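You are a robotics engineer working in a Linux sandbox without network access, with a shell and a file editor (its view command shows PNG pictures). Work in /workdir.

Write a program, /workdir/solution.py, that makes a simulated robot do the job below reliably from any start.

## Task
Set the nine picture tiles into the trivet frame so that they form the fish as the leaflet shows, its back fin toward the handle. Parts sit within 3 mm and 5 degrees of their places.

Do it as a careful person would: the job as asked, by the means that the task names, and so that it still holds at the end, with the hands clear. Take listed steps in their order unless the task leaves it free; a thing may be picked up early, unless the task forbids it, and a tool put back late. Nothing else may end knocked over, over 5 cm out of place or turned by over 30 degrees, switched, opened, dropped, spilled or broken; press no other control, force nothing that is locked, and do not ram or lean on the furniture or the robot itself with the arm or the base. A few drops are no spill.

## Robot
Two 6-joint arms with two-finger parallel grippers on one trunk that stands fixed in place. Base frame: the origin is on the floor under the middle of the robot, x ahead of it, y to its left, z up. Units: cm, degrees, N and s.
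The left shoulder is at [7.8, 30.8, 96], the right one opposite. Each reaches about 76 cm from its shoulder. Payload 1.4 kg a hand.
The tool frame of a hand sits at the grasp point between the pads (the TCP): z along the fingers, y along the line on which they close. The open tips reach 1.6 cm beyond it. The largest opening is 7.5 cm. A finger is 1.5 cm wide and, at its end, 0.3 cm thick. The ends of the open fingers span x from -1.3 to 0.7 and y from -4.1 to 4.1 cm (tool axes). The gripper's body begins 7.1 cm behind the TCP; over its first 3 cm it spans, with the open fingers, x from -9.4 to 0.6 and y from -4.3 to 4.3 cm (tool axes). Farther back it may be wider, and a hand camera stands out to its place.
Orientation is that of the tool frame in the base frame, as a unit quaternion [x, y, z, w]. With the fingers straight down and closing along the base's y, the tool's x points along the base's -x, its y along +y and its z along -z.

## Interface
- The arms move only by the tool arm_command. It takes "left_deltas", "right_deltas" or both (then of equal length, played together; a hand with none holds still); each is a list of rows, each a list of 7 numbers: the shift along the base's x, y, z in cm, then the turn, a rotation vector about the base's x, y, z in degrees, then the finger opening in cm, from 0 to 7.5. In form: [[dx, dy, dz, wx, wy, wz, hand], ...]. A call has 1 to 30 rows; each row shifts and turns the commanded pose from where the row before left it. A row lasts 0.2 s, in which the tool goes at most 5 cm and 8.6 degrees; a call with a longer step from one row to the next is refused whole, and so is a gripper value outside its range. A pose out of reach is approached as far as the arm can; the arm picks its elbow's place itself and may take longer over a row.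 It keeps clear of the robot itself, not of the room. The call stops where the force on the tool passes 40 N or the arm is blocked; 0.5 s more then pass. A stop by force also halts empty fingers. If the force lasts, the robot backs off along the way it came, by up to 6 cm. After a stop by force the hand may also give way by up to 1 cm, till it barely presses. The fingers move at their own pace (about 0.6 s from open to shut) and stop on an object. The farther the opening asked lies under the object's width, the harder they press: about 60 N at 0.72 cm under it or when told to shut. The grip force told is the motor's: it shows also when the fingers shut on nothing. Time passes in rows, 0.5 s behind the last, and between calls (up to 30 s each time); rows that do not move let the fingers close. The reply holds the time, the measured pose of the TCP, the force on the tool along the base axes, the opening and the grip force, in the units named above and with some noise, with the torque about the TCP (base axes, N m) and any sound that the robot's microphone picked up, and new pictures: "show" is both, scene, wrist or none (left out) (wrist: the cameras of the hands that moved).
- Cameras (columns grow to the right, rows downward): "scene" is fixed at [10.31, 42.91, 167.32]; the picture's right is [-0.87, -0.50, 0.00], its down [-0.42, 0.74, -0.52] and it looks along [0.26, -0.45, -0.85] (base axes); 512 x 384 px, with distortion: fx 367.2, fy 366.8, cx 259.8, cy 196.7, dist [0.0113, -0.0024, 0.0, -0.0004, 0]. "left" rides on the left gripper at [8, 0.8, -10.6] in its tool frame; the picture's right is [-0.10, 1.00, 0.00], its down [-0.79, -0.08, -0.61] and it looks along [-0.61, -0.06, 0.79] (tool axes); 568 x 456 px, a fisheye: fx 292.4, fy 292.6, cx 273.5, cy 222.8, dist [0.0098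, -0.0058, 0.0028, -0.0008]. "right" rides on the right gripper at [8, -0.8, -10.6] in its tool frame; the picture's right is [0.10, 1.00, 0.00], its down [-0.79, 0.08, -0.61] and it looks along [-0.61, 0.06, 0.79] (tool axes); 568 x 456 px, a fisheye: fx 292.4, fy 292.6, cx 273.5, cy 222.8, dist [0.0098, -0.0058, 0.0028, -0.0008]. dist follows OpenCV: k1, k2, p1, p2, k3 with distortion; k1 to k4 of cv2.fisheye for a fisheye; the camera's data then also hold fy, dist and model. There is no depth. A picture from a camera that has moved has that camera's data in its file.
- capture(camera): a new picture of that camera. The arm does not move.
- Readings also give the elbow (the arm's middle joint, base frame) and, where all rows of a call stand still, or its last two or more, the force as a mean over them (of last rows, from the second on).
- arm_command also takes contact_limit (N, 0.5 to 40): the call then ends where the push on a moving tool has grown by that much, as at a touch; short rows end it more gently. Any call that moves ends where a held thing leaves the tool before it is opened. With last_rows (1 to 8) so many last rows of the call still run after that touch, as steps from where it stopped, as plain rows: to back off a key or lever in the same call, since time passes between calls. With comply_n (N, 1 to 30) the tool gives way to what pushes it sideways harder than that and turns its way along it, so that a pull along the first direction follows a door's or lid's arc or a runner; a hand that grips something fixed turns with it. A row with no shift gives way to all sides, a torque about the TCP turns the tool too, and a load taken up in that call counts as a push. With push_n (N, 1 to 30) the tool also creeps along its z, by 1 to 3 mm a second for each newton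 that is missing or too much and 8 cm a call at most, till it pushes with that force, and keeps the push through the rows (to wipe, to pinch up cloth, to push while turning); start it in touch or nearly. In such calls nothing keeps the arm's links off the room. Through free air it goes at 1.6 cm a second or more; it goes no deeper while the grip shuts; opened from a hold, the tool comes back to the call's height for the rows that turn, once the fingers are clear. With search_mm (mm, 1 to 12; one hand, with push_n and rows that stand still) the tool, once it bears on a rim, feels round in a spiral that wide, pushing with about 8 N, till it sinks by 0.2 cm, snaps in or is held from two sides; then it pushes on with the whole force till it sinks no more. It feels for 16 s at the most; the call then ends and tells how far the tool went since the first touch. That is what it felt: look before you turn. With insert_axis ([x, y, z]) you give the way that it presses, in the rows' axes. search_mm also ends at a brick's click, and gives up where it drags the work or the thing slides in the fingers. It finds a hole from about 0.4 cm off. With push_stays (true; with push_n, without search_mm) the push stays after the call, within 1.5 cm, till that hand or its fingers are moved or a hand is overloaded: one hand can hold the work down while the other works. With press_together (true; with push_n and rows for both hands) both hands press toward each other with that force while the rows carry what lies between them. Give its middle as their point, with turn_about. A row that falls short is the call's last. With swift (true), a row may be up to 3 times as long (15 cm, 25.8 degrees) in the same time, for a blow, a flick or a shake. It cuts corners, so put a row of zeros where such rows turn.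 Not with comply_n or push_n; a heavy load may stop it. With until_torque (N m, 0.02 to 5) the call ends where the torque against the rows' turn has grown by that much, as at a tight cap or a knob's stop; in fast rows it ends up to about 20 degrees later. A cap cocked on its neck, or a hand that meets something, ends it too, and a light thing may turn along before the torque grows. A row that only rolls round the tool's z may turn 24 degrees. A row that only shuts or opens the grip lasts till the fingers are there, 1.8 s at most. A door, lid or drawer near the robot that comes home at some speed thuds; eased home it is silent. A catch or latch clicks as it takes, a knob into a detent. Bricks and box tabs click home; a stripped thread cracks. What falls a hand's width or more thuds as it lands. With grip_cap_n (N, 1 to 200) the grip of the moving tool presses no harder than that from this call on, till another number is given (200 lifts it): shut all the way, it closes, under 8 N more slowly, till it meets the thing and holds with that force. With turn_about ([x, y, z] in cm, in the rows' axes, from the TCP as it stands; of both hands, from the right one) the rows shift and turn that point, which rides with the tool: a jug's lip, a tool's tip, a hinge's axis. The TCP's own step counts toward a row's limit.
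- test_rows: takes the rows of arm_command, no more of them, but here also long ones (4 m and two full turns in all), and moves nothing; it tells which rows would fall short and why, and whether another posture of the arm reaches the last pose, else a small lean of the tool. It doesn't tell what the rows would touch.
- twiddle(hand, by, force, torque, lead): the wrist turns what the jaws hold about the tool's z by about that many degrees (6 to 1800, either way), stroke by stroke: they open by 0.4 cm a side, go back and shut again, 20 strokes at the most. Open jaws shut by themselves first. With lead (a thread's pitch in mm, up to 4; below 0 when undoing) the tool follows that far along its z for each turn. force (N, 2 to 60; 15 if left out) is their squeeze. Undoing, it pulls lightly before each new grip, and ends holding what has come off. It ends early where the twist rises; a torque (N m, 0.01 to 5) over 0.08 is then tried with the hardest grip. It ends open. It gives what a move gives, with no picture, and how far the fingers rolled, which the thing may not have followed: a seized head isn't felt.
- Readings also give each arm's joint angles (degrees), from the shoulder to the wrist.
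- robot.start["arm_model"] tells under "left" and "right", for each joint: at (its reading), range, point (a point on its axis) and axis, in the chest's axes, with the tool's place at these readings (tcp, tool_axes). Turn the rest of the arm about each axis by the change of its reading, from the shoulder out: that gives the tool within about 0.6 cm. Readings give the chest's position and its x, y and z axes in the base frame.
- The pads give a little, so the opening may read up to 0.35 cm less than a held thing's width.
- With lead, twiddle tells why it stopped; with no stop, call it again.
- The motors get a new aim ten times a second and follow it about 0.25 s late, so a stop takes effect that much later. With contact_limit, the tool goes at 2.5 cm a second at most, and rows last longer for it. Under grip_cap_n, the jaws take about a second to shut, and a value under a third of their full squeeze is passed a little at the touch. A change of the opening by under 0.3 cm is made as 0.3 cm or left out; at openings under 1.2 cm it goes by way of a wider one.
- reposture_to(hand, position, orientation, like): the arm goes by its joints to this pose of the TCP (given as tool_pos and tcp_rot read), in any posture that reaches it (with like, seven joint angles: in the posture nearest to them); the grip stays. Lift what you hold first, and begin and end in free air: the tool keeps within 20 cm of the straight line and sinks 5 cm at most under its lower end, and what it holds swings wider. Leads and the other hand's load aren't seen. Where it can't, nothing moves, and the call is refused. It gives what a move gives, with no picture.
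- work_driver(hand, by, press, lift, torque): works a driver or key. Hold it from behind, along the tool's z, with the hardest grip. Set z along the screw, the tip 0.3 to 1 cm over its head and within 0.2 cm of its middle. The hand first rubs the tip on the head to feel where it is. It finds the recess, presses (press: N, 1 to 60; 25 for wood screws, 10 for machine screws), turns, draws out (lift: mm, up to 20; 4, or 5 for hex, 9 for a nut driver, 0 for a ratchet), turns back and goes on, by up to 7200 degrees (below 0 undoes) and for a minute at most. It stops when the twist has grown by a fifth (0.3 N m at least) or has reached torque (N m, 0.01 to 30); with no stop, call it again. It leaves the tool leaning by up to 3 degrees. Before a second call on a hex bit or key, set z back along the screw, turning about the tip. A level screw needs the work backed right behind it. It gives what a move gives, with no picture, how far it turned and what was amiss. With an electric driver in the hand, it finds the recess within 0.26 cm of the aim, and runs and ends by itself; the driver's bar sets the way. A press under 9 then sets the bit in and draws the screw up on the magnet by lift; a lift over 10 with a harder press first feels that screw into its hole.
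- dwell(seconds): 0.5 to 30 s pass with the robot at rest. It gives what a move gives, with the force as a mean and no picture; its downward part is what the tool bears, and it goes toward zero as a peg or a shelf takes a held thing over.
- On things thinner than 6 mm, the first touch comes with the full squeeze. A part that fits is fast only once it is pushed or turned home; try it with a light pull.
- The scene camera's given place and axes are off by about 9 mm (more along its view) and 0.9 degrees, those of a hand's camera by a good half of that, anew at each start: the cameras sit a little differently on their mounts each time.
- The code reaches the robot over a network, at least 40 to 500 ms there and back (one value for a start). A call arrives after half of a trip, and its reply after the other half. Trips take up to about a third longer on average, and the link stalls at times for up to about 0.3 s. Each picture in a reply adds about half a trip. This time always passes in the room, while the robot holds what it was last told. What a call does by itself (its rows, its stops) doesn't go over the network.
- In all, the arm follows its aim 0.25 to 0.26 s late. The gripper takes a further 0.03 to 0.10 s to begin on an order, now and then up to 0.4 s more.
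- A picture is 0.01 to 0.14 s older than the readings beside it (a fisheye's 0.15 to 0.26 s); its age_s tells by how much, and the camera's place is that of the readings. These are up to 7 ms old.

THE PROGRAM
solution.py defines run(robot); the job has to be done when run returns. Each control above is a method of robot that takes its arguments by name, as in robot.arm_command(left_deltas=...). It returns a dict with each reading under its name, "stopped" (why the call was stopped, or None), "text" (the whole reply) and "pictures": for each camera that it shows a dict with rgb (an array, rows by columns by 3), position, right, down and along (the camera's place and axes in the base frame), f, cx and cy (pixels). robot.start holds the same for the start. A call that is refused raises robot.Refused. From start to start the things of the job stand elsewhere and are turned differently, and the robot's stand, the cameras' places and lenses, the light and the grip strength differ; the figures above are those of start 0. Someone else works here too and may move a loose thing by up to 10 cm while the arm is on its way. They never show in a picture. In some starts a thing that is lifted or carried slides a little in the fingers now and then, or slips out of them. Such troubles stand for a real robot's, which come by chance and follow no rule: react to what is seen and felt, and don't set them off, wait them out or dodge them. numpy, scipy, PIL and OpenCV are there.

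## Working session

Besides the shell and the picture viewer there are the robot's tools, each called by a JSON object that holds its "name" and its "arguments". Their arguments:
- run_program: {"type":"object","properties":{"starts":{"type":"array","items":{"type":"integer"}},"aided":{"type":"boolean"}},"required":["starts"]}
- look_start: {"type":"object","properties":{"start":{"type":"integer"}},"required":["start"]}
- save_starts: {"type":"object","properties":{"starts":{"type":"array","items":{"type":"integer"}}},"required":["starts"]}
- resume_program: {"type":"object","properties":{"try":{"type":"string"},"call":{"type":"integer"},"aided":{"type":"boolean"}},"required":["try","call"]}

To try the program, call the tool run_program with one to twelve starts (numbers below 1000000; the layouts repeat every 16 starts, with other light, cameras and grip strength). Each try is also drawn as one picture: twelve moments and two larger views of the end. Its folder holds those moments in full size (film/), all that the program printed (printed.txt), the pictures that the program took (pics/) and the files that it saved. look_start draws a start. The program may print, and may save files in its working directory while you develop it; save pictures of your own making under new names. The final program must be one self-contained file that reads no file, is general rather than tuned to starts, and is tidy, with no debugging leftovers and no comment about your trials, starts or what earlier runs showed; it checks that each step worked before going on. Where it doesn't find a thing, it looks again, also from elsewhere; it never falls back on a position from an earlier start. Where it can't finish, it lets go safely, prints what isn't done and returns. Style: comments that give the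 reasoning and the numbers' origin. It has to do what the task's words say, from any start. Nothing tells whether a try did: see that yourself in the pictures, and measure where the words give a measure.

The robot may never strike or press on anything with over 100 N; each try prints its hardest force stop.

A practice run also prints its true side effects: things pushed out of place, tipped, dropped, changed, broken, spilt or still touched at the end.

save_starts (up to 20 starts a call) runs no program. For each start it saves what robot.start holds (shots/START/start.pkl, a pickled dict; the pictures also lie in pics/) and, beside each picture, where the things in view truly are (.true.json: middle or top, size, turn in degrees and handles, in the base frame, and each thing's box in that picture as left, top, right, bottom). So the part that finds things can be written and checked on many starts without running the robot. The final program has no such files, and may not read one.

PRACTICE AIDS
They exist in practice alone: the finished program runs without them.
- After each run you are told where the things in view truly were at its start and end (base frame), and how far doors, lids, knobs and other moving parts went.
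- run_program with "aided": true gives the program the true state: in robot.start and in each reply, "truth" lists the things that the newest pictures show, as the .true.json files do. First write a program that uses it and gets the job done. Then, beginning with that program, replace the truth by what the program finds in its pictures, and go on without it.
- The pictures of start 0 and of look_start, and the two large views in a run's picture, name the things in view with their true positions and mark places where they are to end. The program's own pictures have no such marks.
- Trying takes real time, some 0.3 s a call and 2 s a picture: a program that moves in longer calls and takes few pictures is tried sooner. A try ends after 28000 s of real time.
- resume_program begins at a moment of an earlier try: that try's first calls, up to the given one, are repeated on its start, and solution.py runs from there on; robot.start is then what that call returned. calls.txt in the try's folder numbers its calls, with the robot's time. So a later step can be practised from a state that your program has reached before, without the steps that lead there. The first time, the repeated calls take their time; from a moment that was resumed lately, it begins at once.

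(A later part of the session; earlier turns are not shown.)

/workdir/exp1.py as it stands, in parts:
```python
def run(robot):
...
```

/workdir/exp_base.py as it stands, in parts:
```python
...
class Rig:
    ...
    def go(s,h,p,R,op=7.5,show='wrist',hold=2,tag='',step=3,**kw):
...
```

View /workdir/v/a.png

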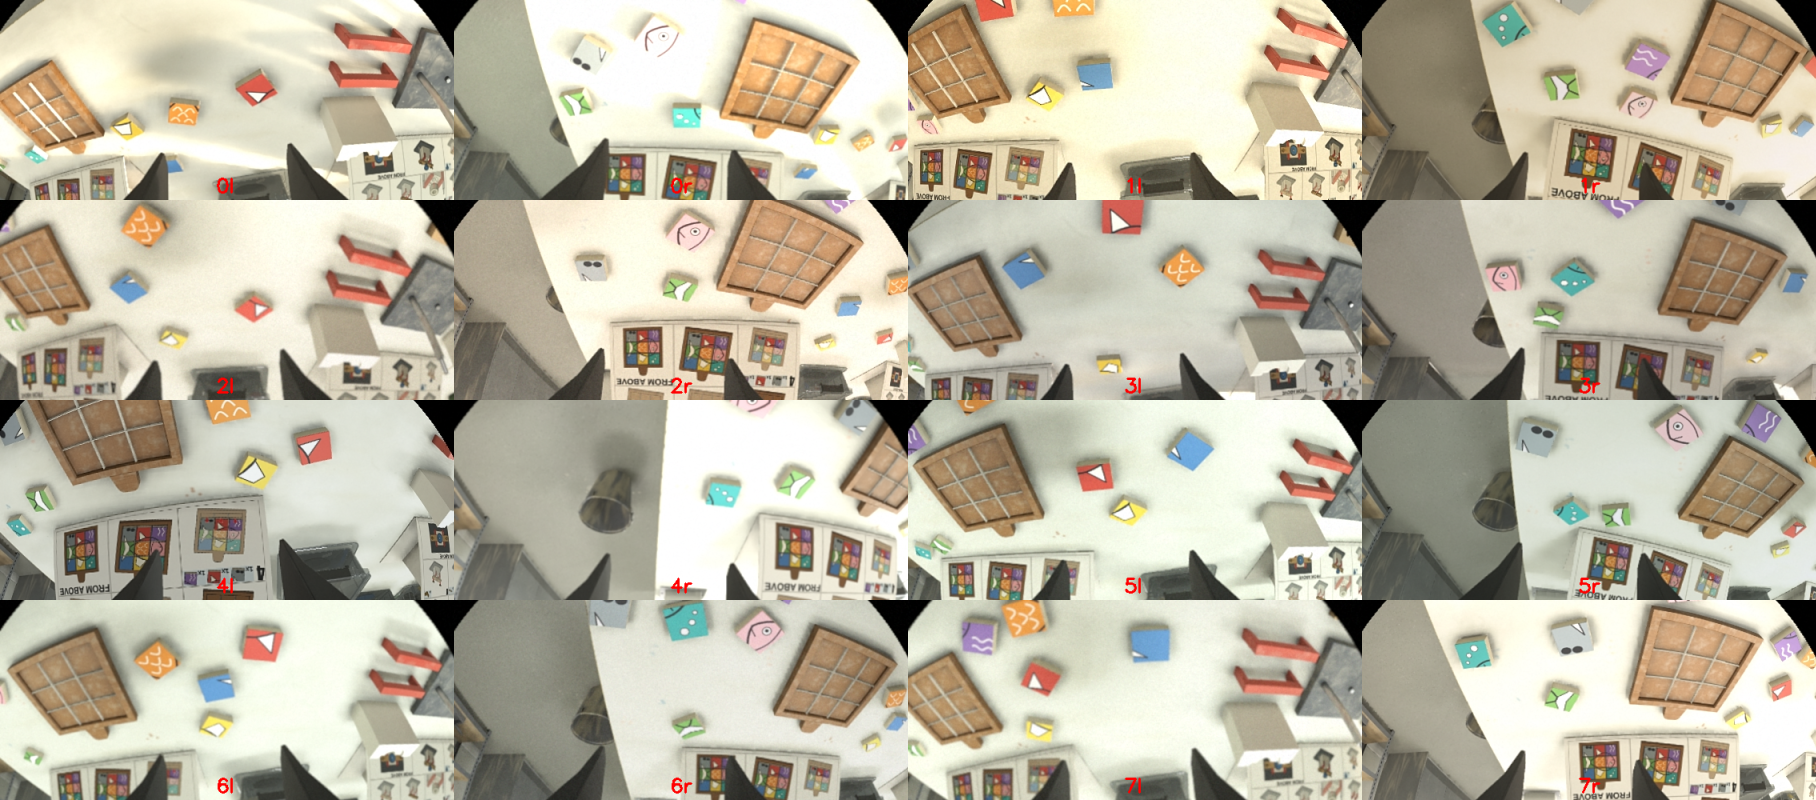

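View /workdir/v/b.png

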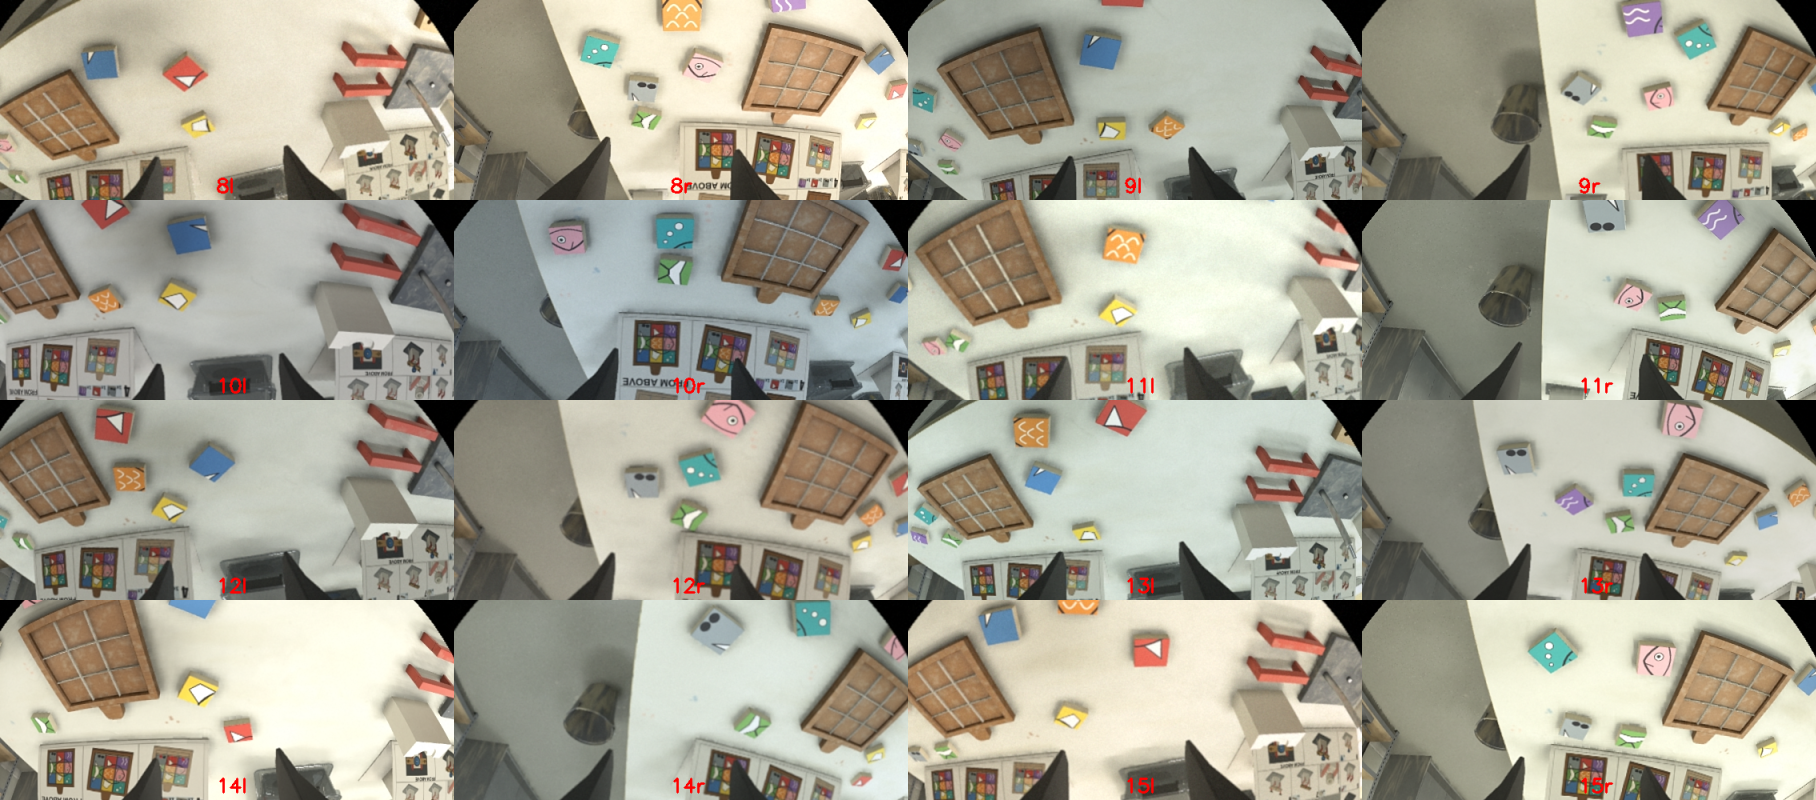

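```bash
cd /workdir; export OMP_NUM_THREADS=1 OPENBLAS_NUM_THREADS=1; mkdir -p src
cat > data.py <<'E'
import pickle,json,glob,numpy as np
np.set_printoptions(suppress=True,linewidth=200,precision=2)
def sdir(s): return f'runs/00{8 if s<8 else 9}_start{s}'
def survey(s): return pickle.load(open(sdir(s)+'/log.pkl','rb'))
def truth(s,L=None):
    T={}
    for r in (L or survey(s)):
        for t in r['truth']: T.setdefault(t['name'],t)
    return T
E
cat > t0.py <<'E'
from data import *
for s in range(16):
    T=truth(s)
    if s==0:
        for n,t in T.items(): print(n,t['centre'],t['size'],t['yaw'])
    print(s,' '.join(f"{n.split()[0]}({t['centre'][0]:.0f},{t['centre'][1]:.0f})" for n,t in T.items() if ('tile' in n and t['centre'][1]>31) or 'plaster' in n or 'frame' in n or 'leaflet' in n or 'box' in n))
L=survey(0); p=L[0]['pictures']['left']; print({k:v for k,v in p.items() if k!='rgb'})
E
python t0.py
```

```text
teal picture tile [56.1, -22.5, 75.7] [4.8, 4.8, 1.5] -172.0
yellow picture tile [54.9, 6.4, 75.7] [4.8, 4.8, 1.5] -72.0
blue picture tile [68.8, 10.1, 75.7] [4.8, 4.8, 1.5] -88.0
pink picture tile [41.9, -28.4, 75.7] [4.8, 4.8, 1.5] 59.0
orange picture tile [53.8, 17.8, 75.7] [4.8, 4.8, 1.5] 157.0
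green picture tile [54.8, -41.8, 75.7] [4.8, 4.8, 1.5] -77.0
purple picture tile [32.4, -20.7, 75.7] [4.8, 4.8, 1.5] 77.0
red picture tile [51.0, 30.2, 75.7] [4.8, 4.8, 1.5] -61.0
grey picture tile [45.3, -37.8, 75.7] [4.8, 4.8, 1.5] 55.0
mould yoke [41.5, 47.0, 77.3] [1.6, 10.3, 4.7] 0.0
trivet frame [47.8, -8.0, 75.8] [18.1, 21.7, 1.7] -90.0
plaster mould half [57.1, 47.0, 80.2] [10.4, 4.7, 10.5] 90.0
clamp bar [34.0, 65.0, 75.8] [19.0, 3.8, 1.6] -90.0
leaflet [75.5, -19.2, 88.3] [42.0, 19.3, 26.5] -83.0Traceback (most recent call last):
  File "/workdir/t0.py", line 5, in <module>
    for n,t in T.items(): print(n,t['centre'],t['size'],t['yaw'])
                                              ~^^^^^^^^
KeyError: 'size'
```

```bash
cd /workdir; export OMP_NUM_THREADS=1 OPENBLAS_NUM_THREADS=1; cat > t0.py <<'E'
from data import *
for s in range(16):
    T=truth(s)
    if s==0:
        for n,t in list(T.items())[14:]: print({k:v for k,v in t.items() if k!='box'})
    print(s,' '.join(f"{n.split()[0]}({t['centre'][0]:.0f},{t['centre'][1]:.0f})" for n,t in T.items() if 'centre' in t and (('tile' in n and t['centre'][1]>31) or 'plaster' in n or 'frame' in n or 'leaflet' in n or 'box' in n)))
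L=survey(0); p=L[0]['pictures']['left']; print({k:v for k,v in p.items() if k!='rgb'})
E
python t0.py
```

```text
{'name': 'spares box back clip', 'centre': [76.9, 27.0, 83.6], 'handles': [[77.0, 27.0, 84.4]], 'moves': 'turns', 'axis': [0.14, -0.99, 0.0], 'pivot': [77.0, 27.0, 82.1], 'now': 0.0, 'shut_open': [0.0, 120.0]}
0 trivet(48,-8) plaster(57,47) leaflet(76,-19) spares(77,27)
1 trivet(43,-3) plaster(52,52) spares(72,32) leaflet(70,-12)
2 red(56,31) trivet(48,-8) plaster(57,47) leaflet(75,-14) spares(77,27)
3 orange(44,35) trivet(48,-3) plaster(57,52) leaflet(74,-13) spares(77,32)
4 yellow(48,31) red(43,40) trivet(38,12) leaflet(64,12) spares(67,47)
5 blue(44,35) trivet(48,2) plaster(57,57) spares(77,37) leaflet(76,-4)
6 red(43,32) trivet(48,2) plaster(57,57) spares(77,37) leaflet(78,-1)
7 trivet(48,-8) plaster(57,47) spares(77,27) leaflet(75,-7)
8 trivet(53,-3) plaster(62,52) leaflet(76,-3)
9 orange(59,32) trivet(48,7) plaster(57,62) spares(77,42) leaflet(78,6)
10 trivet(43,-8) plaster(52,47) spares(72,27) leaflet(70,-13)
11 blue(33,45) trivet(43,7) spares(72,42) leaflet(71,7) plaster(52,62)
12 trivet(43,-3) plaster(52,52) spares(72,32) leaflet(70,-3)
13 trivet(53,-3) plaster(62,52)
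14 orange(29,38) trivet(43,7) spares(72,42) plaster(52,62) leaflet(70,1)
15 trivet(48,-3) plaster(57,52) spares(77,32) leaflet(76,-12)
{'position': array([ 19.13,  27.94, 108.79]), 'right': array([ 0.1,  1. , -0. ]), 'down': array([ 0.79, -0.08,  0.61]), 'along': array([ 0.6 , -0.06, -0.8 ]), 'f': 292.4, 'cx': 273.5, 'cy': 222.8, 'fy': 292.6, 'dist': array([ 0.01, -0.01,  0.  , -0.  ]), 'model': 'fisheye', 'age_s': 0.22}
```

```bash
cd /workdir; export OMP_NUM_THREADS=1 OPENBLAS_NUM_THREADS=1; cat > src/p1_geo.py <<'E'
"""Set the nine picture tiles into the trivet frame so that they form the fish.

The arms' readings are a centimetre and some degrees off, the pockets forgive two
millimetres. So the readings only bring a hand near. From there on everything is measured
in that hand's own camera: the fingertips, the tile (by its printed drawing) and the frame
(by its outline and ribs). The gap between seated tiles is too narrow for a finger, so a
tile is gripped by its upper edge, lined up just over its pocket and let go.

Units are cm, degrees and N. A pose is a 4x4 matrix in the base frame.
"""
import itertools

import cv2
import numpy as np
from scipy.interpolate import CubicSpline
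from scipy.spatial.transform import Rotation

# ---------------------------------------------------------------------------- the things
TABLE = 75.0                  # height of the table top
HALF, THICK = 2.4, 1.5        # a tile is 4.8 x 4.8 x 1.5; its pose is that of its top face
# The frame's pose: the middle of its grid at table height, x toward the handle.
# Its measures were taken from close pictures.
FRAME_HALF, RIM_INSIDE, RIM_TOP = 9.05, 7.85, 1.7
HANDLE_END, HANDLE_HALF = 12.6, 2.1
PITCH, FLOOR = 5.2, 1.2       # distance between pockets, height of their floors
RIB_HALF, RIB_HEIGHT = 0.15, 0.35
SEATED_TOP = FLOOR + THICK

# The tiles in the leaflet's order: row by row from the handle, left to right. A tile's x
# points up in its picture, so a seated tile has the frame's axes. Colours are shares of the
# table's white, which takes exposure and colour cast out of them.
COLOURS = {
    'teal': (0.36, 0.74, 0.76), 'yellow': (0.89, 0.77, 0.27), 'blue': (0.40, 0.60, 0.86),
    'pink': (1.00, 0.80, 0.86), 'orange': (1.00, 0.68, 0.32), 'green': (0.60, 0.80, 0.48),
    'purple': (0.69, 0.53, 0.84), 'red': (0.89, 0.37, 0.32), 'grey': (0.67, 0.68, 0.71)}
TILES = list(COLOURS)
DARK_INK, WHITE_INK = 0.24, 1.04

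# The fish is one drawing of 14.4 x 14.4 cm, cut into the nine tiles. It was traced from
# close pictures; points are (right, down). Fins are white with a dark border.
FINS = [[(7.21, 0.99), (8.96, 2.02), (8.66, 4.82), (6.85, 3.87), (5.28, 3.48)],
        [(6.09, 10.75), (7.33, 10.23), (8.35, 9.64), (8.65, 12.99)],
        [(11.16, 6.51), (13.71, 2.94), (12.86, 7.22), (13.75, 11.46), (11.16, 7.93)]]
FIN_BORDER = 0.155
DARK_LINES = [  # width, points: back, belly, root of the tail, gill, mouth
    (0.28, [(0.72, 7.11), (1.37, 5.87), (2.34, 4.77), (3.59, 3.95), (5.14, 3.61), (6.5, 3.96),
            (8.4, 4.72), (9.62, 5.55), (11.01, 6.62)]),
    (0.28, [(0.71, 7.27), (1.37, 8.56), (2.35, 9.64), (3.56, 10.4), (4.97, 10.79), (6.91, 10.4),
            (8.57, 9.56), (9.62, 8.85), (11.02, 7.77)]),
    (0.25, [(11.09, 6.8), (11.09, 7.63)]),
    (0.15, [(3.65, 4.43), (4.19, 5.64), (4.41, 7.29), (4.17, 8.77), (3.66, 9.99)]),
    (0.13, [(0.88, 7.63), (2.15, 8.08)])]
WHITE_LINES = [  # width, points: five scales, two weeds
    (0.22, [(5.51, 5.28), (6.3, 6.02), (5.52, 6.75)]),
    (0.22, [(5.51, 7.62), (6.3, 8.37), (5.51, 9.09)]),
    (0.22, [(6.82, 6.45), (7.61, 7.19), (6.83, 7.92)]),
    (0.22, [(8.0, 5.42), (8.78, 6.16), (7.99, 6.9)]),
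    (0.22, [(7.98, 7.48), (8.77, 8.22), (7.99, 8.95)]),
    (0.27, [(1.17, 11.31), (1.27, 11.7), (0.69, 12.74), (1.24, 13.71), (1.09, 14.28)]),
    (0.27, [(2.49, 11.31), (2.58, 11.72), (2.01, 12.75), (2.55, 13.7), (2.42, 14.27)])]
RINGS = [  # middle, radius, border: three bubbles and the eye
    ((2.89, 1.12), 0.56, 0.08), ((1.71, 2.29), 0.41, 0.08), ((1.11, 3.61), 0.29, 0.08),
    ((2.72, 6.41), 0.62, 0.10)]
SPOTS = [  # middle, half axes: the pupil and two pebbles
    ((2.68, 6.38), (0.26, 0.26)), ((10.65, 13.52), (0.75, 0.6)), ((12.27, 13.64), (0.76, 0.6))]


# ------------------------------------------------------------------------------- geometry
inv = np.linalg.inv
norm = np.linalg.norm


def pose(rotation, position):
    matrix = np.eye(4)
    matrix[:3, :3], matrix[:3, 3] = rotation, position
    return matrix


def level(x=0.0, y=0.0, z=0.0, yaw=0.0):
    """A pose that is turned about the upright only."""
    c, s = np.cos(np.radians(yaw)), np.sin(np.radians(yaw))
    return pose([[c, -s, 0], [s, c, 0], [0, 0, 1]], (x, y, z))


def from_vector(vector):
    """The pose of a shift and a rotation vector in degrees."""
    return pose(Rotation.from_rotvec(vector[3:], degrees=True).as_matrix(), vector[:3])


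def to_vector(matrix):
    return np.r_[matrix[:3, 3], Rotation.from_matrix(matrix[:3, :3]).as_rotvec(degrees=True)]


def apply(matrix, points):
    return np.asarray(points) @ matrix[:3, :3].T + matrix[:3, 3]


def yaw_of(matrix):
    return np.degrees(np.arctan2(matrix[1, 0] - matrix[0, 1], matrix[0, 0] + matrix[1, 1]))


def tilt_of(matrix):
    return np.degrees(np.arccos(np.clip(matrix[2, 2], -1, 1)))


def pocket(name):
    """Where that tile belongs, in the frame's axes."""
    row, column = divmod(TILES.index(name), 3)
    return level(PITCH * (1 - row), PITCH * (1 - column), SEATED_TOP)


E
cat > src/p2_see.py <<'E'
# --------------------------------------------------------------------------------- vision
class View:
    """A picture of a hand's fisheye camera and the pose it was taken from."""

    def __init__(self, picture, camera):
        self.rgb = np.asarray(picture['rgb'], np.float32)
        self.camera = camera
        self.focal = np.array([picture['f'], picture['fy']])
        self.centre = np.array([picture['cx'], picture['cy']])
        self.lens = np.r_[np.asarray(picture['dist'])[::-1], 1.0]
        # The table is the brightest large surface in sight.
        pixels = self.rgb[::4, ::4].reshape(-1, 3)
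        brightness = pixels.min(1)
        low, high = np.percentile(brightness, (75, 95))
        self.white = np.maximum(pixels[(brightness >= low) & (brightness <= high)].mean(0), 1)

    def project(self, points):
        p = apply(inv(self.camera), points)
        radius = np.hypot(p[..., 0], p[..., 1]) + 1e-9
        angle = np.arctan2(radius, p[..., 2])
        bent = angle * np.polyval(self.lens, np.minimum(angle, 1.4) ** 2)
        return p[..., :2] * (bent / radius)[..., None] * self.focal + self.centre

    def rays(self, pixels):
        """Unit directions in the camera's axes."""
        p = (np.asarray(pixels) - self.centre) / self.focal
        bent = norm(p, axis=-1, keepdims=True) + 1e-9
        angle = bent
        for _ in range(5):
            angle = bent / np.polyval(self.lens, angle ** 2)
        return np.concatenate([p / bent * np.sin(angle), np.cos(angle)], -1)

    def shows(self, pixels, border=2):
        """Which pixels lie in the picture and inside the lens's circle of 280 pixels."""
        size = np.array(self.rgb.shape[1::-1])
        return (((pixels >= border) & (pixels <= size - 1 - border)).all(-1)
                & (norm(pixels - self.centre, axis=-1) < 300))

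    def colours(self, pixels):
        """Colours at a 2-d array of pixels, as shares of the table's white."""
        return cv2.remap(self.rgb, pixels.astype(np.float32), None, cv2.INTER_LINEAR,
                         borderMode=cv2.BORDER_REPLICATE) / self.white

    def from_above(self, plane, points):
        """The plane's colours at a grid of its points, and where the picture shows them."""
        pixels = self.project(apply(plane, points))
        return self.colours(pixels), self.shows(pixels)


def grid(half_x, half_y, scale):
    """Points of a plane, scale to the cm, laid out like a picture: x up, y left."""
    axes = [((n - 1) / 2 - np.arange(n)) / scale
            for n in (round(2 * half_x * scale), round(2 * half_y * scale))]
    x, y = np.meshgrid(*axes, indexing='ij')
    return np.stack([x, y, np.zeros_like(x)], -1)


def blurred(image, sigma_down, sigma_across=None):
    return cv2.GaussianBlur(image, (0, 0), sigmaX=sigma_across or sigma_down, sigmaY=sigma_down)


def shrunk(image, factor):
    return cv2.resize(image, None, fx=1 / factor, fy=1 / factor, interpolation=cv2.INTER_AREA)


SCALE, MARGIN = 20, 1.2     # tiles are compared at 20 points a cm, with this much around them
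TILE_GRID = grid(HALF + MARGIN, HALF + MARGIN, SCALE)


def draw_tiles():
    """For each tile, on TILE_GRID: how much of its colour, of dark ink and of white ink."""
    fine = 10 * SCALE
    canvas = np.zeros((round(6 * HALF * fine),) * 2, np.uint8)
    dark, white = 1, 2

    def dots(points):
        return np.round(np.asarray(points) * fine - 0.5).astype(np.int32)

    def line(ink, width, points):
        along = np.r_[0, np.cumsum(norm(np.diff(points, axis=0), axis=1))]
        curve = CubicSpline(along, points)(np.linspace(0, along[-1], 40))
        cv2.polylines(canvas, [dots(curve)], False, ink, round(width * fine))

    def oval(ink, middle, half_axes):
        turn = np.linspace(0, 2 * np.pi, 60)
        cv2.fillPoly(canvas, [dots(middle + np.c_[np.cos(turn), np.sin(turn)] * half_axes)], ink)

    for corners in FINS:
        cv2.fillPoly(canvas, [dots(corners)], white)
        cv2.polylines(canvas, [dots(corners)], True, dark, round(FIN_BORDER * fine))
    for width, points in DARK_LINES:
        line(dark, width, points)
    for width, points in WHITE_LINES:
        line(white, width, points)
    for middle, radius, border in RINGS:
        oval(dark, middle, radius + border / 2)
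        oval(white, middle, radius - border / 2)
    for middle, half_axes in SPOTS:
        oval(dark, middle, half_axes)
    layers = np.stack([shrunk((canvas == ink).astype(np.float32), 10) for ink in range(3)], -1)
    pieces = [piece for row in np.split(layers, 3) for piece in np.split(row, 3, axis=1)]
    pad = round(MARGIN * SCALE)
    return {name: np.pad(piece, ((pad, pad), (pad, pad), (0, 0)))
            for name, piece in zip(TILES, pieces)}


LAYERS = draw_tiles()


def contrasts(rgb):
    """Brightness and two colour differences; shadows change these two least."""
    return (rgb @ np.array([[0.3, 1, 0.5], [0.5, -1, 0.5], [0.2, 0, -1]])).astype(np.float32)


def guess_tiles(view, name, plane, half_x, half_y, yaws=range(0, 360, 12), count=2):
    """Rough poses of a tile in a stretch of a plane, by matching its picture."""
    scale = 4
    fine, shown = view.from_above(plane, grid(half_x + 3.5, half_y + 3.5, 2 * scale))
    image = contrasts(shrunk(np.where(shown[..., None], fine, 1.0), 2))
    points = grid(half_x + 3.5, half_y + 3.5, scale)
    inks = np.array([COLOURS[name], [DARK_INK] * 3, [WHITE_INK] * 3])
    layers = blurred(LAYERS[name], 2.0)
    best = np.full(image.shape[:2], -1.0, np.float32)
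    best_yaw = np.zeros_like(best)
    for yaw in yaws:
        size = len(layers)
        turn = cv2.getRotationMatrix2D(((size - 1) / 2,) * 2, yaw, 1)
        turned = shrunk(cv2.warpAffine(layers, turn, (size, size))[:-4, :-4], SCALE // scale)
        cover = turned.sum(-1)
        inside = (cover > 0.9).astype(np.float32)
        inside /= inside.sum()
        model = contrasts(turned @ inks / np.maximum(cover, 0.1)[..., None])
        pattern = model[..., 0] - (model[..., 0] * inside).sum()
        pattern /= np.sqrt((pattern ** 2 * inside).sum())

        def mean(values, weights=inside):
            return cv2.filter2D(values, -1, weights)

        spread = mean(image[..., 0] ** 2) - mean(image[..., 0]) ** 2
        likeness = mean(image[..., 0], pattern * inside) / np.sqrt(np.maximum(spread, 0) + 0.001)
        colour_error = mean((image[..., 1:] ** 2).sum(-1)) + (model[..., 1:] ** 2 * inside[..., None]).sum()
        for c in (1, 2):
            colour_error -= 2 * mean(image[..., c], model[..., c] * inside)
        score = likeness - 1.5 * np.sqrt(np.maximum(colour_error, 0))
        best_yaw[score > best] = yaw
        best = np.maximum(best, score)
    guesses = []
    for _ in range(count):
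        at = np.unravel_index(best.argmax(), best.shape)
        if best[at] < 0.15:
            break
        guesses.append((best[at], plane @ level(*points[at], best_yaw[at])))
        best[norm(points - points[at], axis=-1) < 2.5] = -1
    return guesses


def lift_jacobian(points, eye):
    """How points of the plane z = 0 seem to move in it, seen from eye, per cm and degree."""
    motion = np.concatenate([np.broadcast_to(np.eye(3), (len(points), 3, 3)),
                             np.radians(np.cross(np.eye(3), points[:, None]))], 1)
    sight = points - eye
    return motion[..., :2] - motion[..., 2:] * (sight[:, :2] / sight[:, 2:])[:, None]


def fit_tile(view, name, start, slack=(1.5, 6.0)):
    """Refine a tile's pose by laying its drawing over the picture, from blurred to sharp.

    slack: how far (cm, degrees) its height and tilt may be from those of start.
    Returns the pose and the share of the drawing's contrast that the picture bears out.
    """
    tile = start
    prior = 1 / np.array([9, 9, slack[0], slack[1], slack[1], 90]) ** 2
    for blur, step in ((0.25, 4), (0.12, 2), (0.03, 1)):
        # The lens blurs by about a pixel, which is more of the tile along a slanting view.
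        corner = view.project(apply(tile, [(0, 0, 0), (1, 0, 0), (0, 1, 0)]))
        cm_per_pixel = norm(inv((corner[1:] - corner[0]).T + 1e-6 * np.eye(2)), axis=1)
        sigma = np.minimum(np.hypot(blur, 1.0 * cm_per_pixel), 0.45)
        layers = blurred(LAYERS[name], *(sigma * SCALE))
        slopes = [-SCALE * d[::step, ::step] for d in np.gradient(layers, axis=(0, 1))]
        points, layers = TILE_GRID[::step, ::step], layers[::step, ::step]
        # What lies round the tile is unknown, so it is read off just outside the edge.
        edge = HALF + 2.2 * sigma
        reach = np.abs(points[..., :2] / edge).max(-1)
        used = reach <= 1
        around = points[used, :2] / np.maximum(reach[used, None], 1e-6) * edge
        around = tuple(np.clip(np.round((TILE_GRID[0, 0, :2] - around) * SCALE).astype(int),
                               0, len(TILE_GRID) - 1).T)
        points, layers, slopes = points[used], layers[used], [d[used] for d in slopes]
        cover = layers.sum(1, keepdims=True)
        inside = cover[:, 0] > 0.95
        # The tile's own colour may shade off across it; the inks are plain.
        basis = np.c_[layers, layers[:, :1] * points[:, :2] / HALF]
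        expected = np.r_[[COLOURS[name], [DARK_INK] * 3, [WHITE_INK] * 3], np.zeros((2, 3))]
        weight = np.ones(len(points))
        for _ in range(6):
            image, shown = view.from_above(tile, TILE_GRID)
            image = blurred(image, blur * SCALE)
            seen, outside = image[::step, ::step][used], image[around]
            shown = shown[::step, ::step][used]
            ridge = 0.002 * len(points) * np.eye(5)
            weighted = basis.T * (weight * shown * cover[:, 0] ** 4)
            inks = np.linalg.solve(weighted @ basis + ridge,
                                   weighted @ (seen - (1 - cover) * outside) + ridge @ expected)
            error = seen - basis @ inks - (1 - cover) * outside
            size = norm(error, axis=1)
            usual = np.median(size) + 0.01
            weight = shown / (1 + (size / (5 * usual)) ** 2)
            slope = np.stack([d @ inks[:3] - d.sum(1, keepdims=True) * outside for d in slopes], -1)
            moves = lift_jacobian(points, apply(inv(tile), view.camera[:3, 3]))
            jacobian = np.einsum('ncd,nkd->nck', slope, moves).reshape(-1, 6)
            # Neighbouring points share their errors: one point in a blur's area counts.
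            share = (step / SCALE) ** 2 / (40 * sigma.prod()) / (2 * usual) ** 2
            weighted = jacobian.T * np.repeat(weight * share, 3)
            change = -np.linalg.solve(weighted @ jacobian + np.diag(prior),
                                      weighted @ error.ravel() + prior * to_vector(inv(start) @ tile))
            tile = tile @ from_vector(change)
            if norm(change[:3]) + 0.04 * norm(change[3:]) < 0.05 * sigma.min():
                break
    if shown.mean() < 0.7:
        return tile, 0.0, inks
    known = inside & shown
    drawn = contrasts(layers[known] @ expected[:3])[:, 0]
    match = np.corrcoef(drawn, contrasts(seen[known] - basis[known, 3:] @ inks[3:])[:, 0])[0, 1]
    return tile, match, inks


E
cat > lib.py <<'E'
import glob
for _f in sorted(glob.glob('/workdir/src/p[12]*.py')): exec(compile(open(_f).read(),_f,'exec'))
from data import *
def cam(p): return pose(Rotation.from_matrix(np.column_stack([p['right'],p['down'],p['along']])).as_matrix(),p['position'])
def mkview(p): return View(p,cam(p))
def wrap(a): return (a+180)%360-180
def tpose(t): return level(*t['centre'][:2],t['foot_top_z'][1],t['yaw']+90)
E
cat > t1.py <<'E'
from lib import *
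import time,sys
res=[]
for s in map(int,sys.argv[1:]):
    L=survey(s); T=truth(s,L); t0=time.time()
    for k,r in enumerate(L):
        for h in('left','right'):
            v=mkview(r['pictures'][h])
            for n in TILES:
                tr=tpose(T[n+' picture tile'])
                for sc,g in guess_tiles(v,n,level(45,20 if h=='left' else -20,76.5),27,30):
                    f,m,inks=fit_tile(v,n,g)
                    res.append((s,k,h,n,sc,m,norm((f-tr)[:2,3]),wrap(yaw_of(f)-yaw_of(tr)),f[2,3]-76.5,tilt_of(f),norm(f[:3,3]-v.camera[:3,3]),inks,f,v.white))
    print(s,time.time()-t0,flush=True)
pickle.dump(res,open(f'v/det{sys.argv[1]}.pkl','wb'))
E
python t1.py 0 1 2 3 4 5 6 7 & python t1.py 8 9 10 11 12 13 14 15; wait
cat > t2.py <<'E'
from lib import *
R=pickle.load(open('v/det0.pkl','rb'))+pickle.load(open('v/det8.pkl','rb'))
for n in TILES:
    g=[r for r in R if r[3]==n and r[6]<4 and abs(r[7])<12]; b=[r for r in R if r[3]==n and not(r[6]<4 and abs(r[7])<12)]
    P=lambda rs,i,q:np.percentile([r[i] for r in rs],q) if rs else None
    print(n,len(g),len(b),'score',P(g,4,(0,10,50)),P(b,4,(50,90,100)),'match',P(g,5,(0,10,50)),P(b,5,(50,90,100)),'best/start',np.min([max([r[5] for r in g if r[0]==s]+[0]) for s in range(16)]).round(2))
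    print('    ',np.median([r[11][:3] for r in g if r[13].max()<245 and r[10]<35],0).ravel(), np.std([r[11][0] for r in g],0))
E
python t2.py
```

```text
8 336.26806569099426
0 338.44638991355896
Still running in the background as job /tmp/bash_jobs.1000/509c7abc9d22 (pid 2063).
```

```bash
cd /workdir; export OMP_NUM_THREADS=1 OPENBLAS_NUM_THREADS=1; kill -- -$(cat /tmp/bash_jobs.1000/509c7abc9d22/pid); cat > t3.py <<'E'
from lib import *
import cProfile,pstats
L=survey(8); v=mkview(L[1]['pictures']['left'])
def go():
    for sc,g in guess_tiles(v,'red',level(45,20,76.5),27,30):
        f,m,inks=fit_tile(v,'red',g); print(sc,to_vector(g),to_vector(f),m)
cProfile.run('go()','/tmp/p'); pstats.Stats('/tmp/p').sort_stats('tottime').print_stats(10)
print(truth(8)['red picture tile'], cv2.getNumThreads())
E
python t3.py
```

```text
0.7589575 [47.88 20.88 76.5   0.    0.   36.  ] [47.15 21.13 77.26 -3.26  1.89 30.67] 0.9746101353045319
0.20454091 [46.12 53.12 76.5   0.    0.   48.  ] [44.71 52.09 77.97  1.38 -6.49 63.5 ] 0.5707438917898373
Fri Dec 25 10:13:24 2026    /tmp/p

         20964 function calls (20940 primitive calls) in 6.336 seconds

   Ordered by: internal time
   List reduced from 232 to 10 due to restriction <10>

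   ncalls  tottime  percall  cumtime  percall filename:lineno(function)
      180    5.644    0.031    5.644    0.031 {filter2D}
      698    0.113    0.000    0.113    0.000 {method 'reduce' of 'numpy.ufunc' objects}
        2    0.077    0.038    0.470    0.235 /workdir/src/p2_see.py:165(fit_tile)
        1    0.072    0.072    5.864    5.864 /workdir/src/p2_see.py:115(guess_tiles)
       36    0.062    0.002    0.062    0.002 {built-in method numpy._core._multiarray_umath.c_einsum}
       43    0.061    0.001    0.101    0.002 /workdir/src/p2_see.py:17(project)
      122    0.053    0.000    0.053    0.000 /workdir/src/p1_geo.py:94(apply)
       36    0.048    0.001    0.077    0.002 /workdir/src/p2_see.py:157(lift_jacobian)
       43    0.026    0.001    0.026    0.001 {GaussianBlur}


{'name': 'red picture tile', 'centre': [48.2, 22.4, 75.7], 'size': [4.8, 4.8, 1.5], 'yaw': -61.0, 'tilt': 0, 'foot_top_z': [75.0, 76.5]} 2
```

```bash
cd /workdir; export OMP_NUM_THREADS=1 OPENBLAS_NUM_THREADS=1; python - <<'E'
s=open('src/p2_see.py').read()
a=s.index('def guess_tiles'); b=s.index('def lift_jacobian')
s=s[:a]+'''class Matcher:
    """Weighted sums of an image's channels under a mask, for all places of the mask at once."""

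    def __init__(self, *channels):
        self.shape = channels[0].shape
        self.size = [fft.next_fast_len(n, True) for n in self.shape]
        self.spectra = fft.rfft2(np.array(channels, np.float32), self.size)

    def sums(self, mask, channels):
        product = self.spectra[channels] * fft.rfft2(mask.astype(np.float32), self.size).conj()
        rows, columns = np.subtract(self.shape, mask.shape[-2:]) + 1
        return fft.irfft2(product, self.size)[..., :rows, :columns]


def peaks(score, yaws, points, count, least):
    """The best places of score[yaw, row, column] that lie apart, as poses in the plane."""
    best, found = score.max(0), []
    while len(found) < count and best.max() > least:
        at = np.unravel_index(best.argmax(), best.shape)
        found.append(level(*points[at], yaws[score[(slice(None), *at)].argmax()]))
        best[norm(points - points[at], axis=-1) < 2.5] = -np.inf
    return found


def guess_tiles(view, name, plane, half_x, half_y, yaws=range(0, 360, 12)):
    """Rough poses of a tile in a stretch of a plane, by its pattern and its colour."""
    scale, size = 4, len(TILE_GRID)
    border = HALF + MARGIN - 0.5 / scale
    fine, shown = view.from_above(plane, grid(half_x + border, half_y + border, 2 * scale))
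    light, *hue = np.moveaxis(contrasts(shrunk(np.where(shown[..., None], fine, 1.0), 2)), -1, 0)
    matcher = Matcher(light, *hue, light ** 2, hue[0] ** 2 + hue[1] ** 2)
    inks = np.array([COLOURS[name], [DARK_INK] * 3, [WHITE_INK] * 3])
    layers = blurred(LAYERS[name], 0.1 * SCALE)
    scores = []
    for yaw in yaws:
        turn = cv2.getRotationMatrix2D(((size - 1) / 2,) * 2, yaw, 1)
        turned = shrunk(cv2.warpAffine(layers, turn, (size, size)), SCALE // scale)
        cover = turned.sum(-1)
        inside = (cover > 0.9) / (cover > 0.9).sum()
        model = np.moveaxis(contrasts(turned @ inks / np.maximum(cover, 0.1)[..., None]), -1, 0)
        model[0] -= (model[0] * inside).sum()
        model[0] /= np.sqrt((model[0] ** 2 * inside).sum())
        mean, square, hue_square = matcher.sums(inside, [0, 3, 4])
        pattern, *hues = matcher.sums(model * inside, [0, 1, 2])
        likeness = pattern / np.sqrt(np.maximum(square - mean ** 2, 0) + 0.001)
        hue_error = hue_square - 2 * sum(hues) + (model[1:] ** 2 * inside).sum()
        scores.append(likeness - 1.5 * np.sqrt(np.maximum(hue_error, 0)))
    points = grid(*np.divide(scores[0].shape, 2 * scale), scale)
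    return [plane @ guess for guess in peaks(np.array(scores), yaws, points, 2, 0.25)]


'''+s[b:]
s=s.replace("SCALE, MARGIN = 20, 1.2 ","SCALE, MARGIN = 20, 1.1 ")
open('src/p2_see.py','w').write(s)
s=open('src/p1_geo.py').read()
s=s.replace("from scipy.interpolate","from scipy import fft\nfrom scipy.interpolate")
open('src/p1_geo.py','w').write(s)
E
sed -i 's/for sc,g in/for g in/; s/print(sc,/print(/; s/(s,k,h,n,sc,/(s,k,h,n,0,/' t3.py t1.py; python t3.py
```

```text
[47.88 20.88 76.5   0.    0.   36.  ] [47.18 21.12 77.22 -3.35  2.06 30.64] 0.9771954947497248
Fri Dec 25 10:13:55 2026    /tmp/p

         17524 function calls (17496 primitive calls) in 0.657 seconds

   Ordered by: internal time
   List reduced from 270 to 10 due to restriction <10>

   ncalls  tottime  percall  cumtime  percall filename:lineno(function)
       60    0.087    0.001    0.087    0.001 {built-in method scipy.fft._pocketfft.pypocketfft.c2r}
       61    0.059    0.001    0.059    0.001 {built-in method scipy.fft._pocketfft.pypocketfft.r2c}
       22    0.051    0.002    0.079    0.004 /workdir/src/p2_see.py:17(project)
        1    0.050    0.050    0.306    0.306 /workdir/src/p2_see.py:174(fit_tile)
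       18    0.048    0.003    0.048    0.003 {built-in method numpy._core._multiarray_umath.c_einsum}
      413    0.047    0.000    0.047    0.000 {method 'reduce' of 'numpy.ufunc' objects}
        1    0.039    0.039    0.348    0.348 /workdir/src/p2_see.py:139(guess_tiles)
       62    0.038    0.001    0.038    0.001 /workdir/src/p1_geo.py:95(apply)
       18    0.030    0.002    0.050    0.003 /workdir/src/p2_see.py:166(lift_jacobian)
       60    0.023    0.000    0.192    0.003 /workdir/src/p2_see.py:123(sums)


{'name': 'red picture tile', 'centre': [48.2, 22.4, 75.7], 'size': [4.8, 4.8, 1.5], 'yaw': -61.0, 'tilt': 0, 'foot_top_z': [75.0, 76.5]} 2
```

```bash
cd /workdir; export OMP_NUM_THREADS=1 OPENBLAS_NUM_THREADS=1; python - <<'E'
s=open('src/p2_see.py').read()
s=s.replace('''    def project(self, points):
        p = apply(inv(self.camera), points)
        radius = np.hypot(p[..., 0], p[..., 1]) + 1e-9
        angle = np.arctan2(radius, p[..., 2])
        bent = angle * np.polyval(self.lens, np.minimum(angle, 1.4) ** 2)
        return p[..., :2] * (bent / radius)[..., None] * self.focal + self.centre
''','''    def project(self, thing, points):
        """The pixels of points that are given in a thing's axes."""
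        points = np.asarray(points)
        x, y, z = apply(inv(self.camera) @ thing, points.reshape(-1, 3)).T.astype(np.float32, 'C')
        radius = np.sqrt(x * x + y * y) + 1e-9
        angle = np.arctan2(radius, z)
        bend = angle * np.polyval(self.lens, np.minimum(angle, 1.4) ** 2) / radius
        (fx, fy), (cx, cy) = self.focal, self.centre
        return np.stack([x * bend * fx + cx, y * bend * fy + cy], -1).reshape(*points.shape[:-1], 2)
''')
s=s.replace("self.lens = np.r_[np.asarray(picture['dist'])[::-1], 1.0]","self.lens = np.r_[np.asarray(picture['dist'])[::-1], 1.0].astype(np.float32)")
s=s.replace('''        size = np.array(self.rgb.shape[1::-1])
        return (((pixels >= border) & (pixels <= size - 1 - border)).all(-1)
                & (norm(pixels - self.centre, axis=-1) < 300))
''','''        (x, y), (height, width) = np.moveaxis(pixels, -1, 0), self.rgb.shape[:2]
        return ((x > 1) & (y > 1) & (x < width - 2) & (y < height - 2)
                & ((x - self.centre[0]) ** 2 + (y - self.centre[1]) ** 2 < 300 ** 2))
''').replace("def shows(self, pixels, border=2):","def shows(self, pixels):").replace("circle of 280 pixels","circle of light")
s=s.replace('''        return cv2.remap(self.rgb, pixels.astype(np.float32), None, cv2.INTER_LINEAR,
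                         borderMode=cv2.BORDER_REPLICATE) / self.white
''','''        return cv2.remap(self.rgb, pixels.astype(np.float32), None, cv2.INTER_LINEAR,
                         borderMode=cv2.BORDER_REPLICATE)
''').replace("        self.white = np.maximum(pixels[(brightness >= low) & (brightness <= high)].mean(0), 1)\n","        self.white = np.maximum(pixels[(brightness >= low) & (brightness <= high)].mean(0), 1)\n        self.rgb = self.rgb / self.white\n")
s=s.replace("self.project(apply(plane, points))","self.project(plane, points)").replace("view.project(apply(tile, [(0, 0, 0), (1, 0, 0), (0, 1, 0)]))","view.project(tile, [(0, 0, 0), (1, 0, 0), (0, 1, 0)])")
s=s.replace("for blur, step in ((0.25, 4), (0.12, 2), (0.03, 1)):","for blur in (0.25, 0.12, 0.03):")
s=s.replace("        layers = blurred(LAYERS[name], *(sigma * SCALE))\n","        step = max(1, int(sigma.min() * SCALE))\n        layers = blurred(LAYERS[name], *(sigma * SCALE))\n")
s=s.replace('''            moves = lift_jacobian(points, apply(inv(tile), view.camera[:3, 3]))
            jacobian = np.einsum('ncd,nkd->nck', slope, moves).reshape(-1, 6)
''','''            jacobian = (slope @ moves).reshape(-1, 6)
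''').replace('''        weight = np.ones(len(points))
''','''        moves = lift_jacobian(points, apply(inv(tile), view.camera[:3, 3]))
        weight = np.ones(len(points))
''').replace('''    return motion[..., :2] - motion[..., 2:] * (sight[:, :2] / sight[:, 2:])[:, None]
''','''    slant = (sight[:, :2] / sight[:, 2:])[:, None]
    return (motion[..., :2] - motion[..., 2:] * slant).transpose(0, 2, 1).copy()
''')
open('src/p2_see.py','w').write(s)
E
python t3.py; (python t1.py 0 1 2 3 4 5 6 7 & python t1.py 8 9 10 11 12 13 14 15; wait) | tail -3; python t2.py
```

```text
[47.88 20.88 76.5   0.    0.   36.  ] [47.18 21.12 77.22 -3.35  2.07 30.64] 0.9764313977705412
Fri Dec 25 10:14:26 2026    /tmp/p

         15932 function calls (15904 primitive calls) in 0.401 seconds

   Ordered by: internal time
   List reduced from 266 to 10 due to restriction <10>

   ncalls  tottime  percall  cumtime  percall filename:lineno(function)
       60    0.093    0.002    0.093    0.002 {built-in method scipy.fft._pocketfft.pypocketfft.c2r}
       61    0.058    0.001    0.058    0.001 {built-in method scipy.fft._pocketfft.pypocketfft.r2c}
        1    0.038    0.038    0.313    0.313 /workdir/src/p2_see.py:143(guess_tiles)
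       60    0.023    0.000    0.197    0.003 /workdir/src/p2_see.py:127(sums)
       25    0.018    0.001    0.018    0.001 /workdir/src/p1_geo.py:95(apply)
        1    0.016    0.016    0.087    0.087 /workdir/src/p2_see.py:179(fit_tile)
       30    0.014    0.000    0.014    0.000 {warpAffine}
       22    0.014    0.001    0.014    0.001 {GaussianBlur}
       19    0.010    0.001    0.011    0.001 /workdir/src/p2_see.py:37(shows)
      378    0.010    0.000    0.010    0.000 {method 'reduce' of 'numpy.ufunc' objects}


{'name': 'red picture tile', 'centre': [48.2, 22.4, 75.7], 'size': [4.8, 4.8, 1.5], 'yaw': -61.0, 'tilt': 0, 'foot_top_z': [75.0, 76.5]} 2
14 20.018797636032104
7 20.2200767993927
15 19.844178438186646
python3.13: can't open file '/workdir/t2.py': [Errno 2] No such file or directory
```

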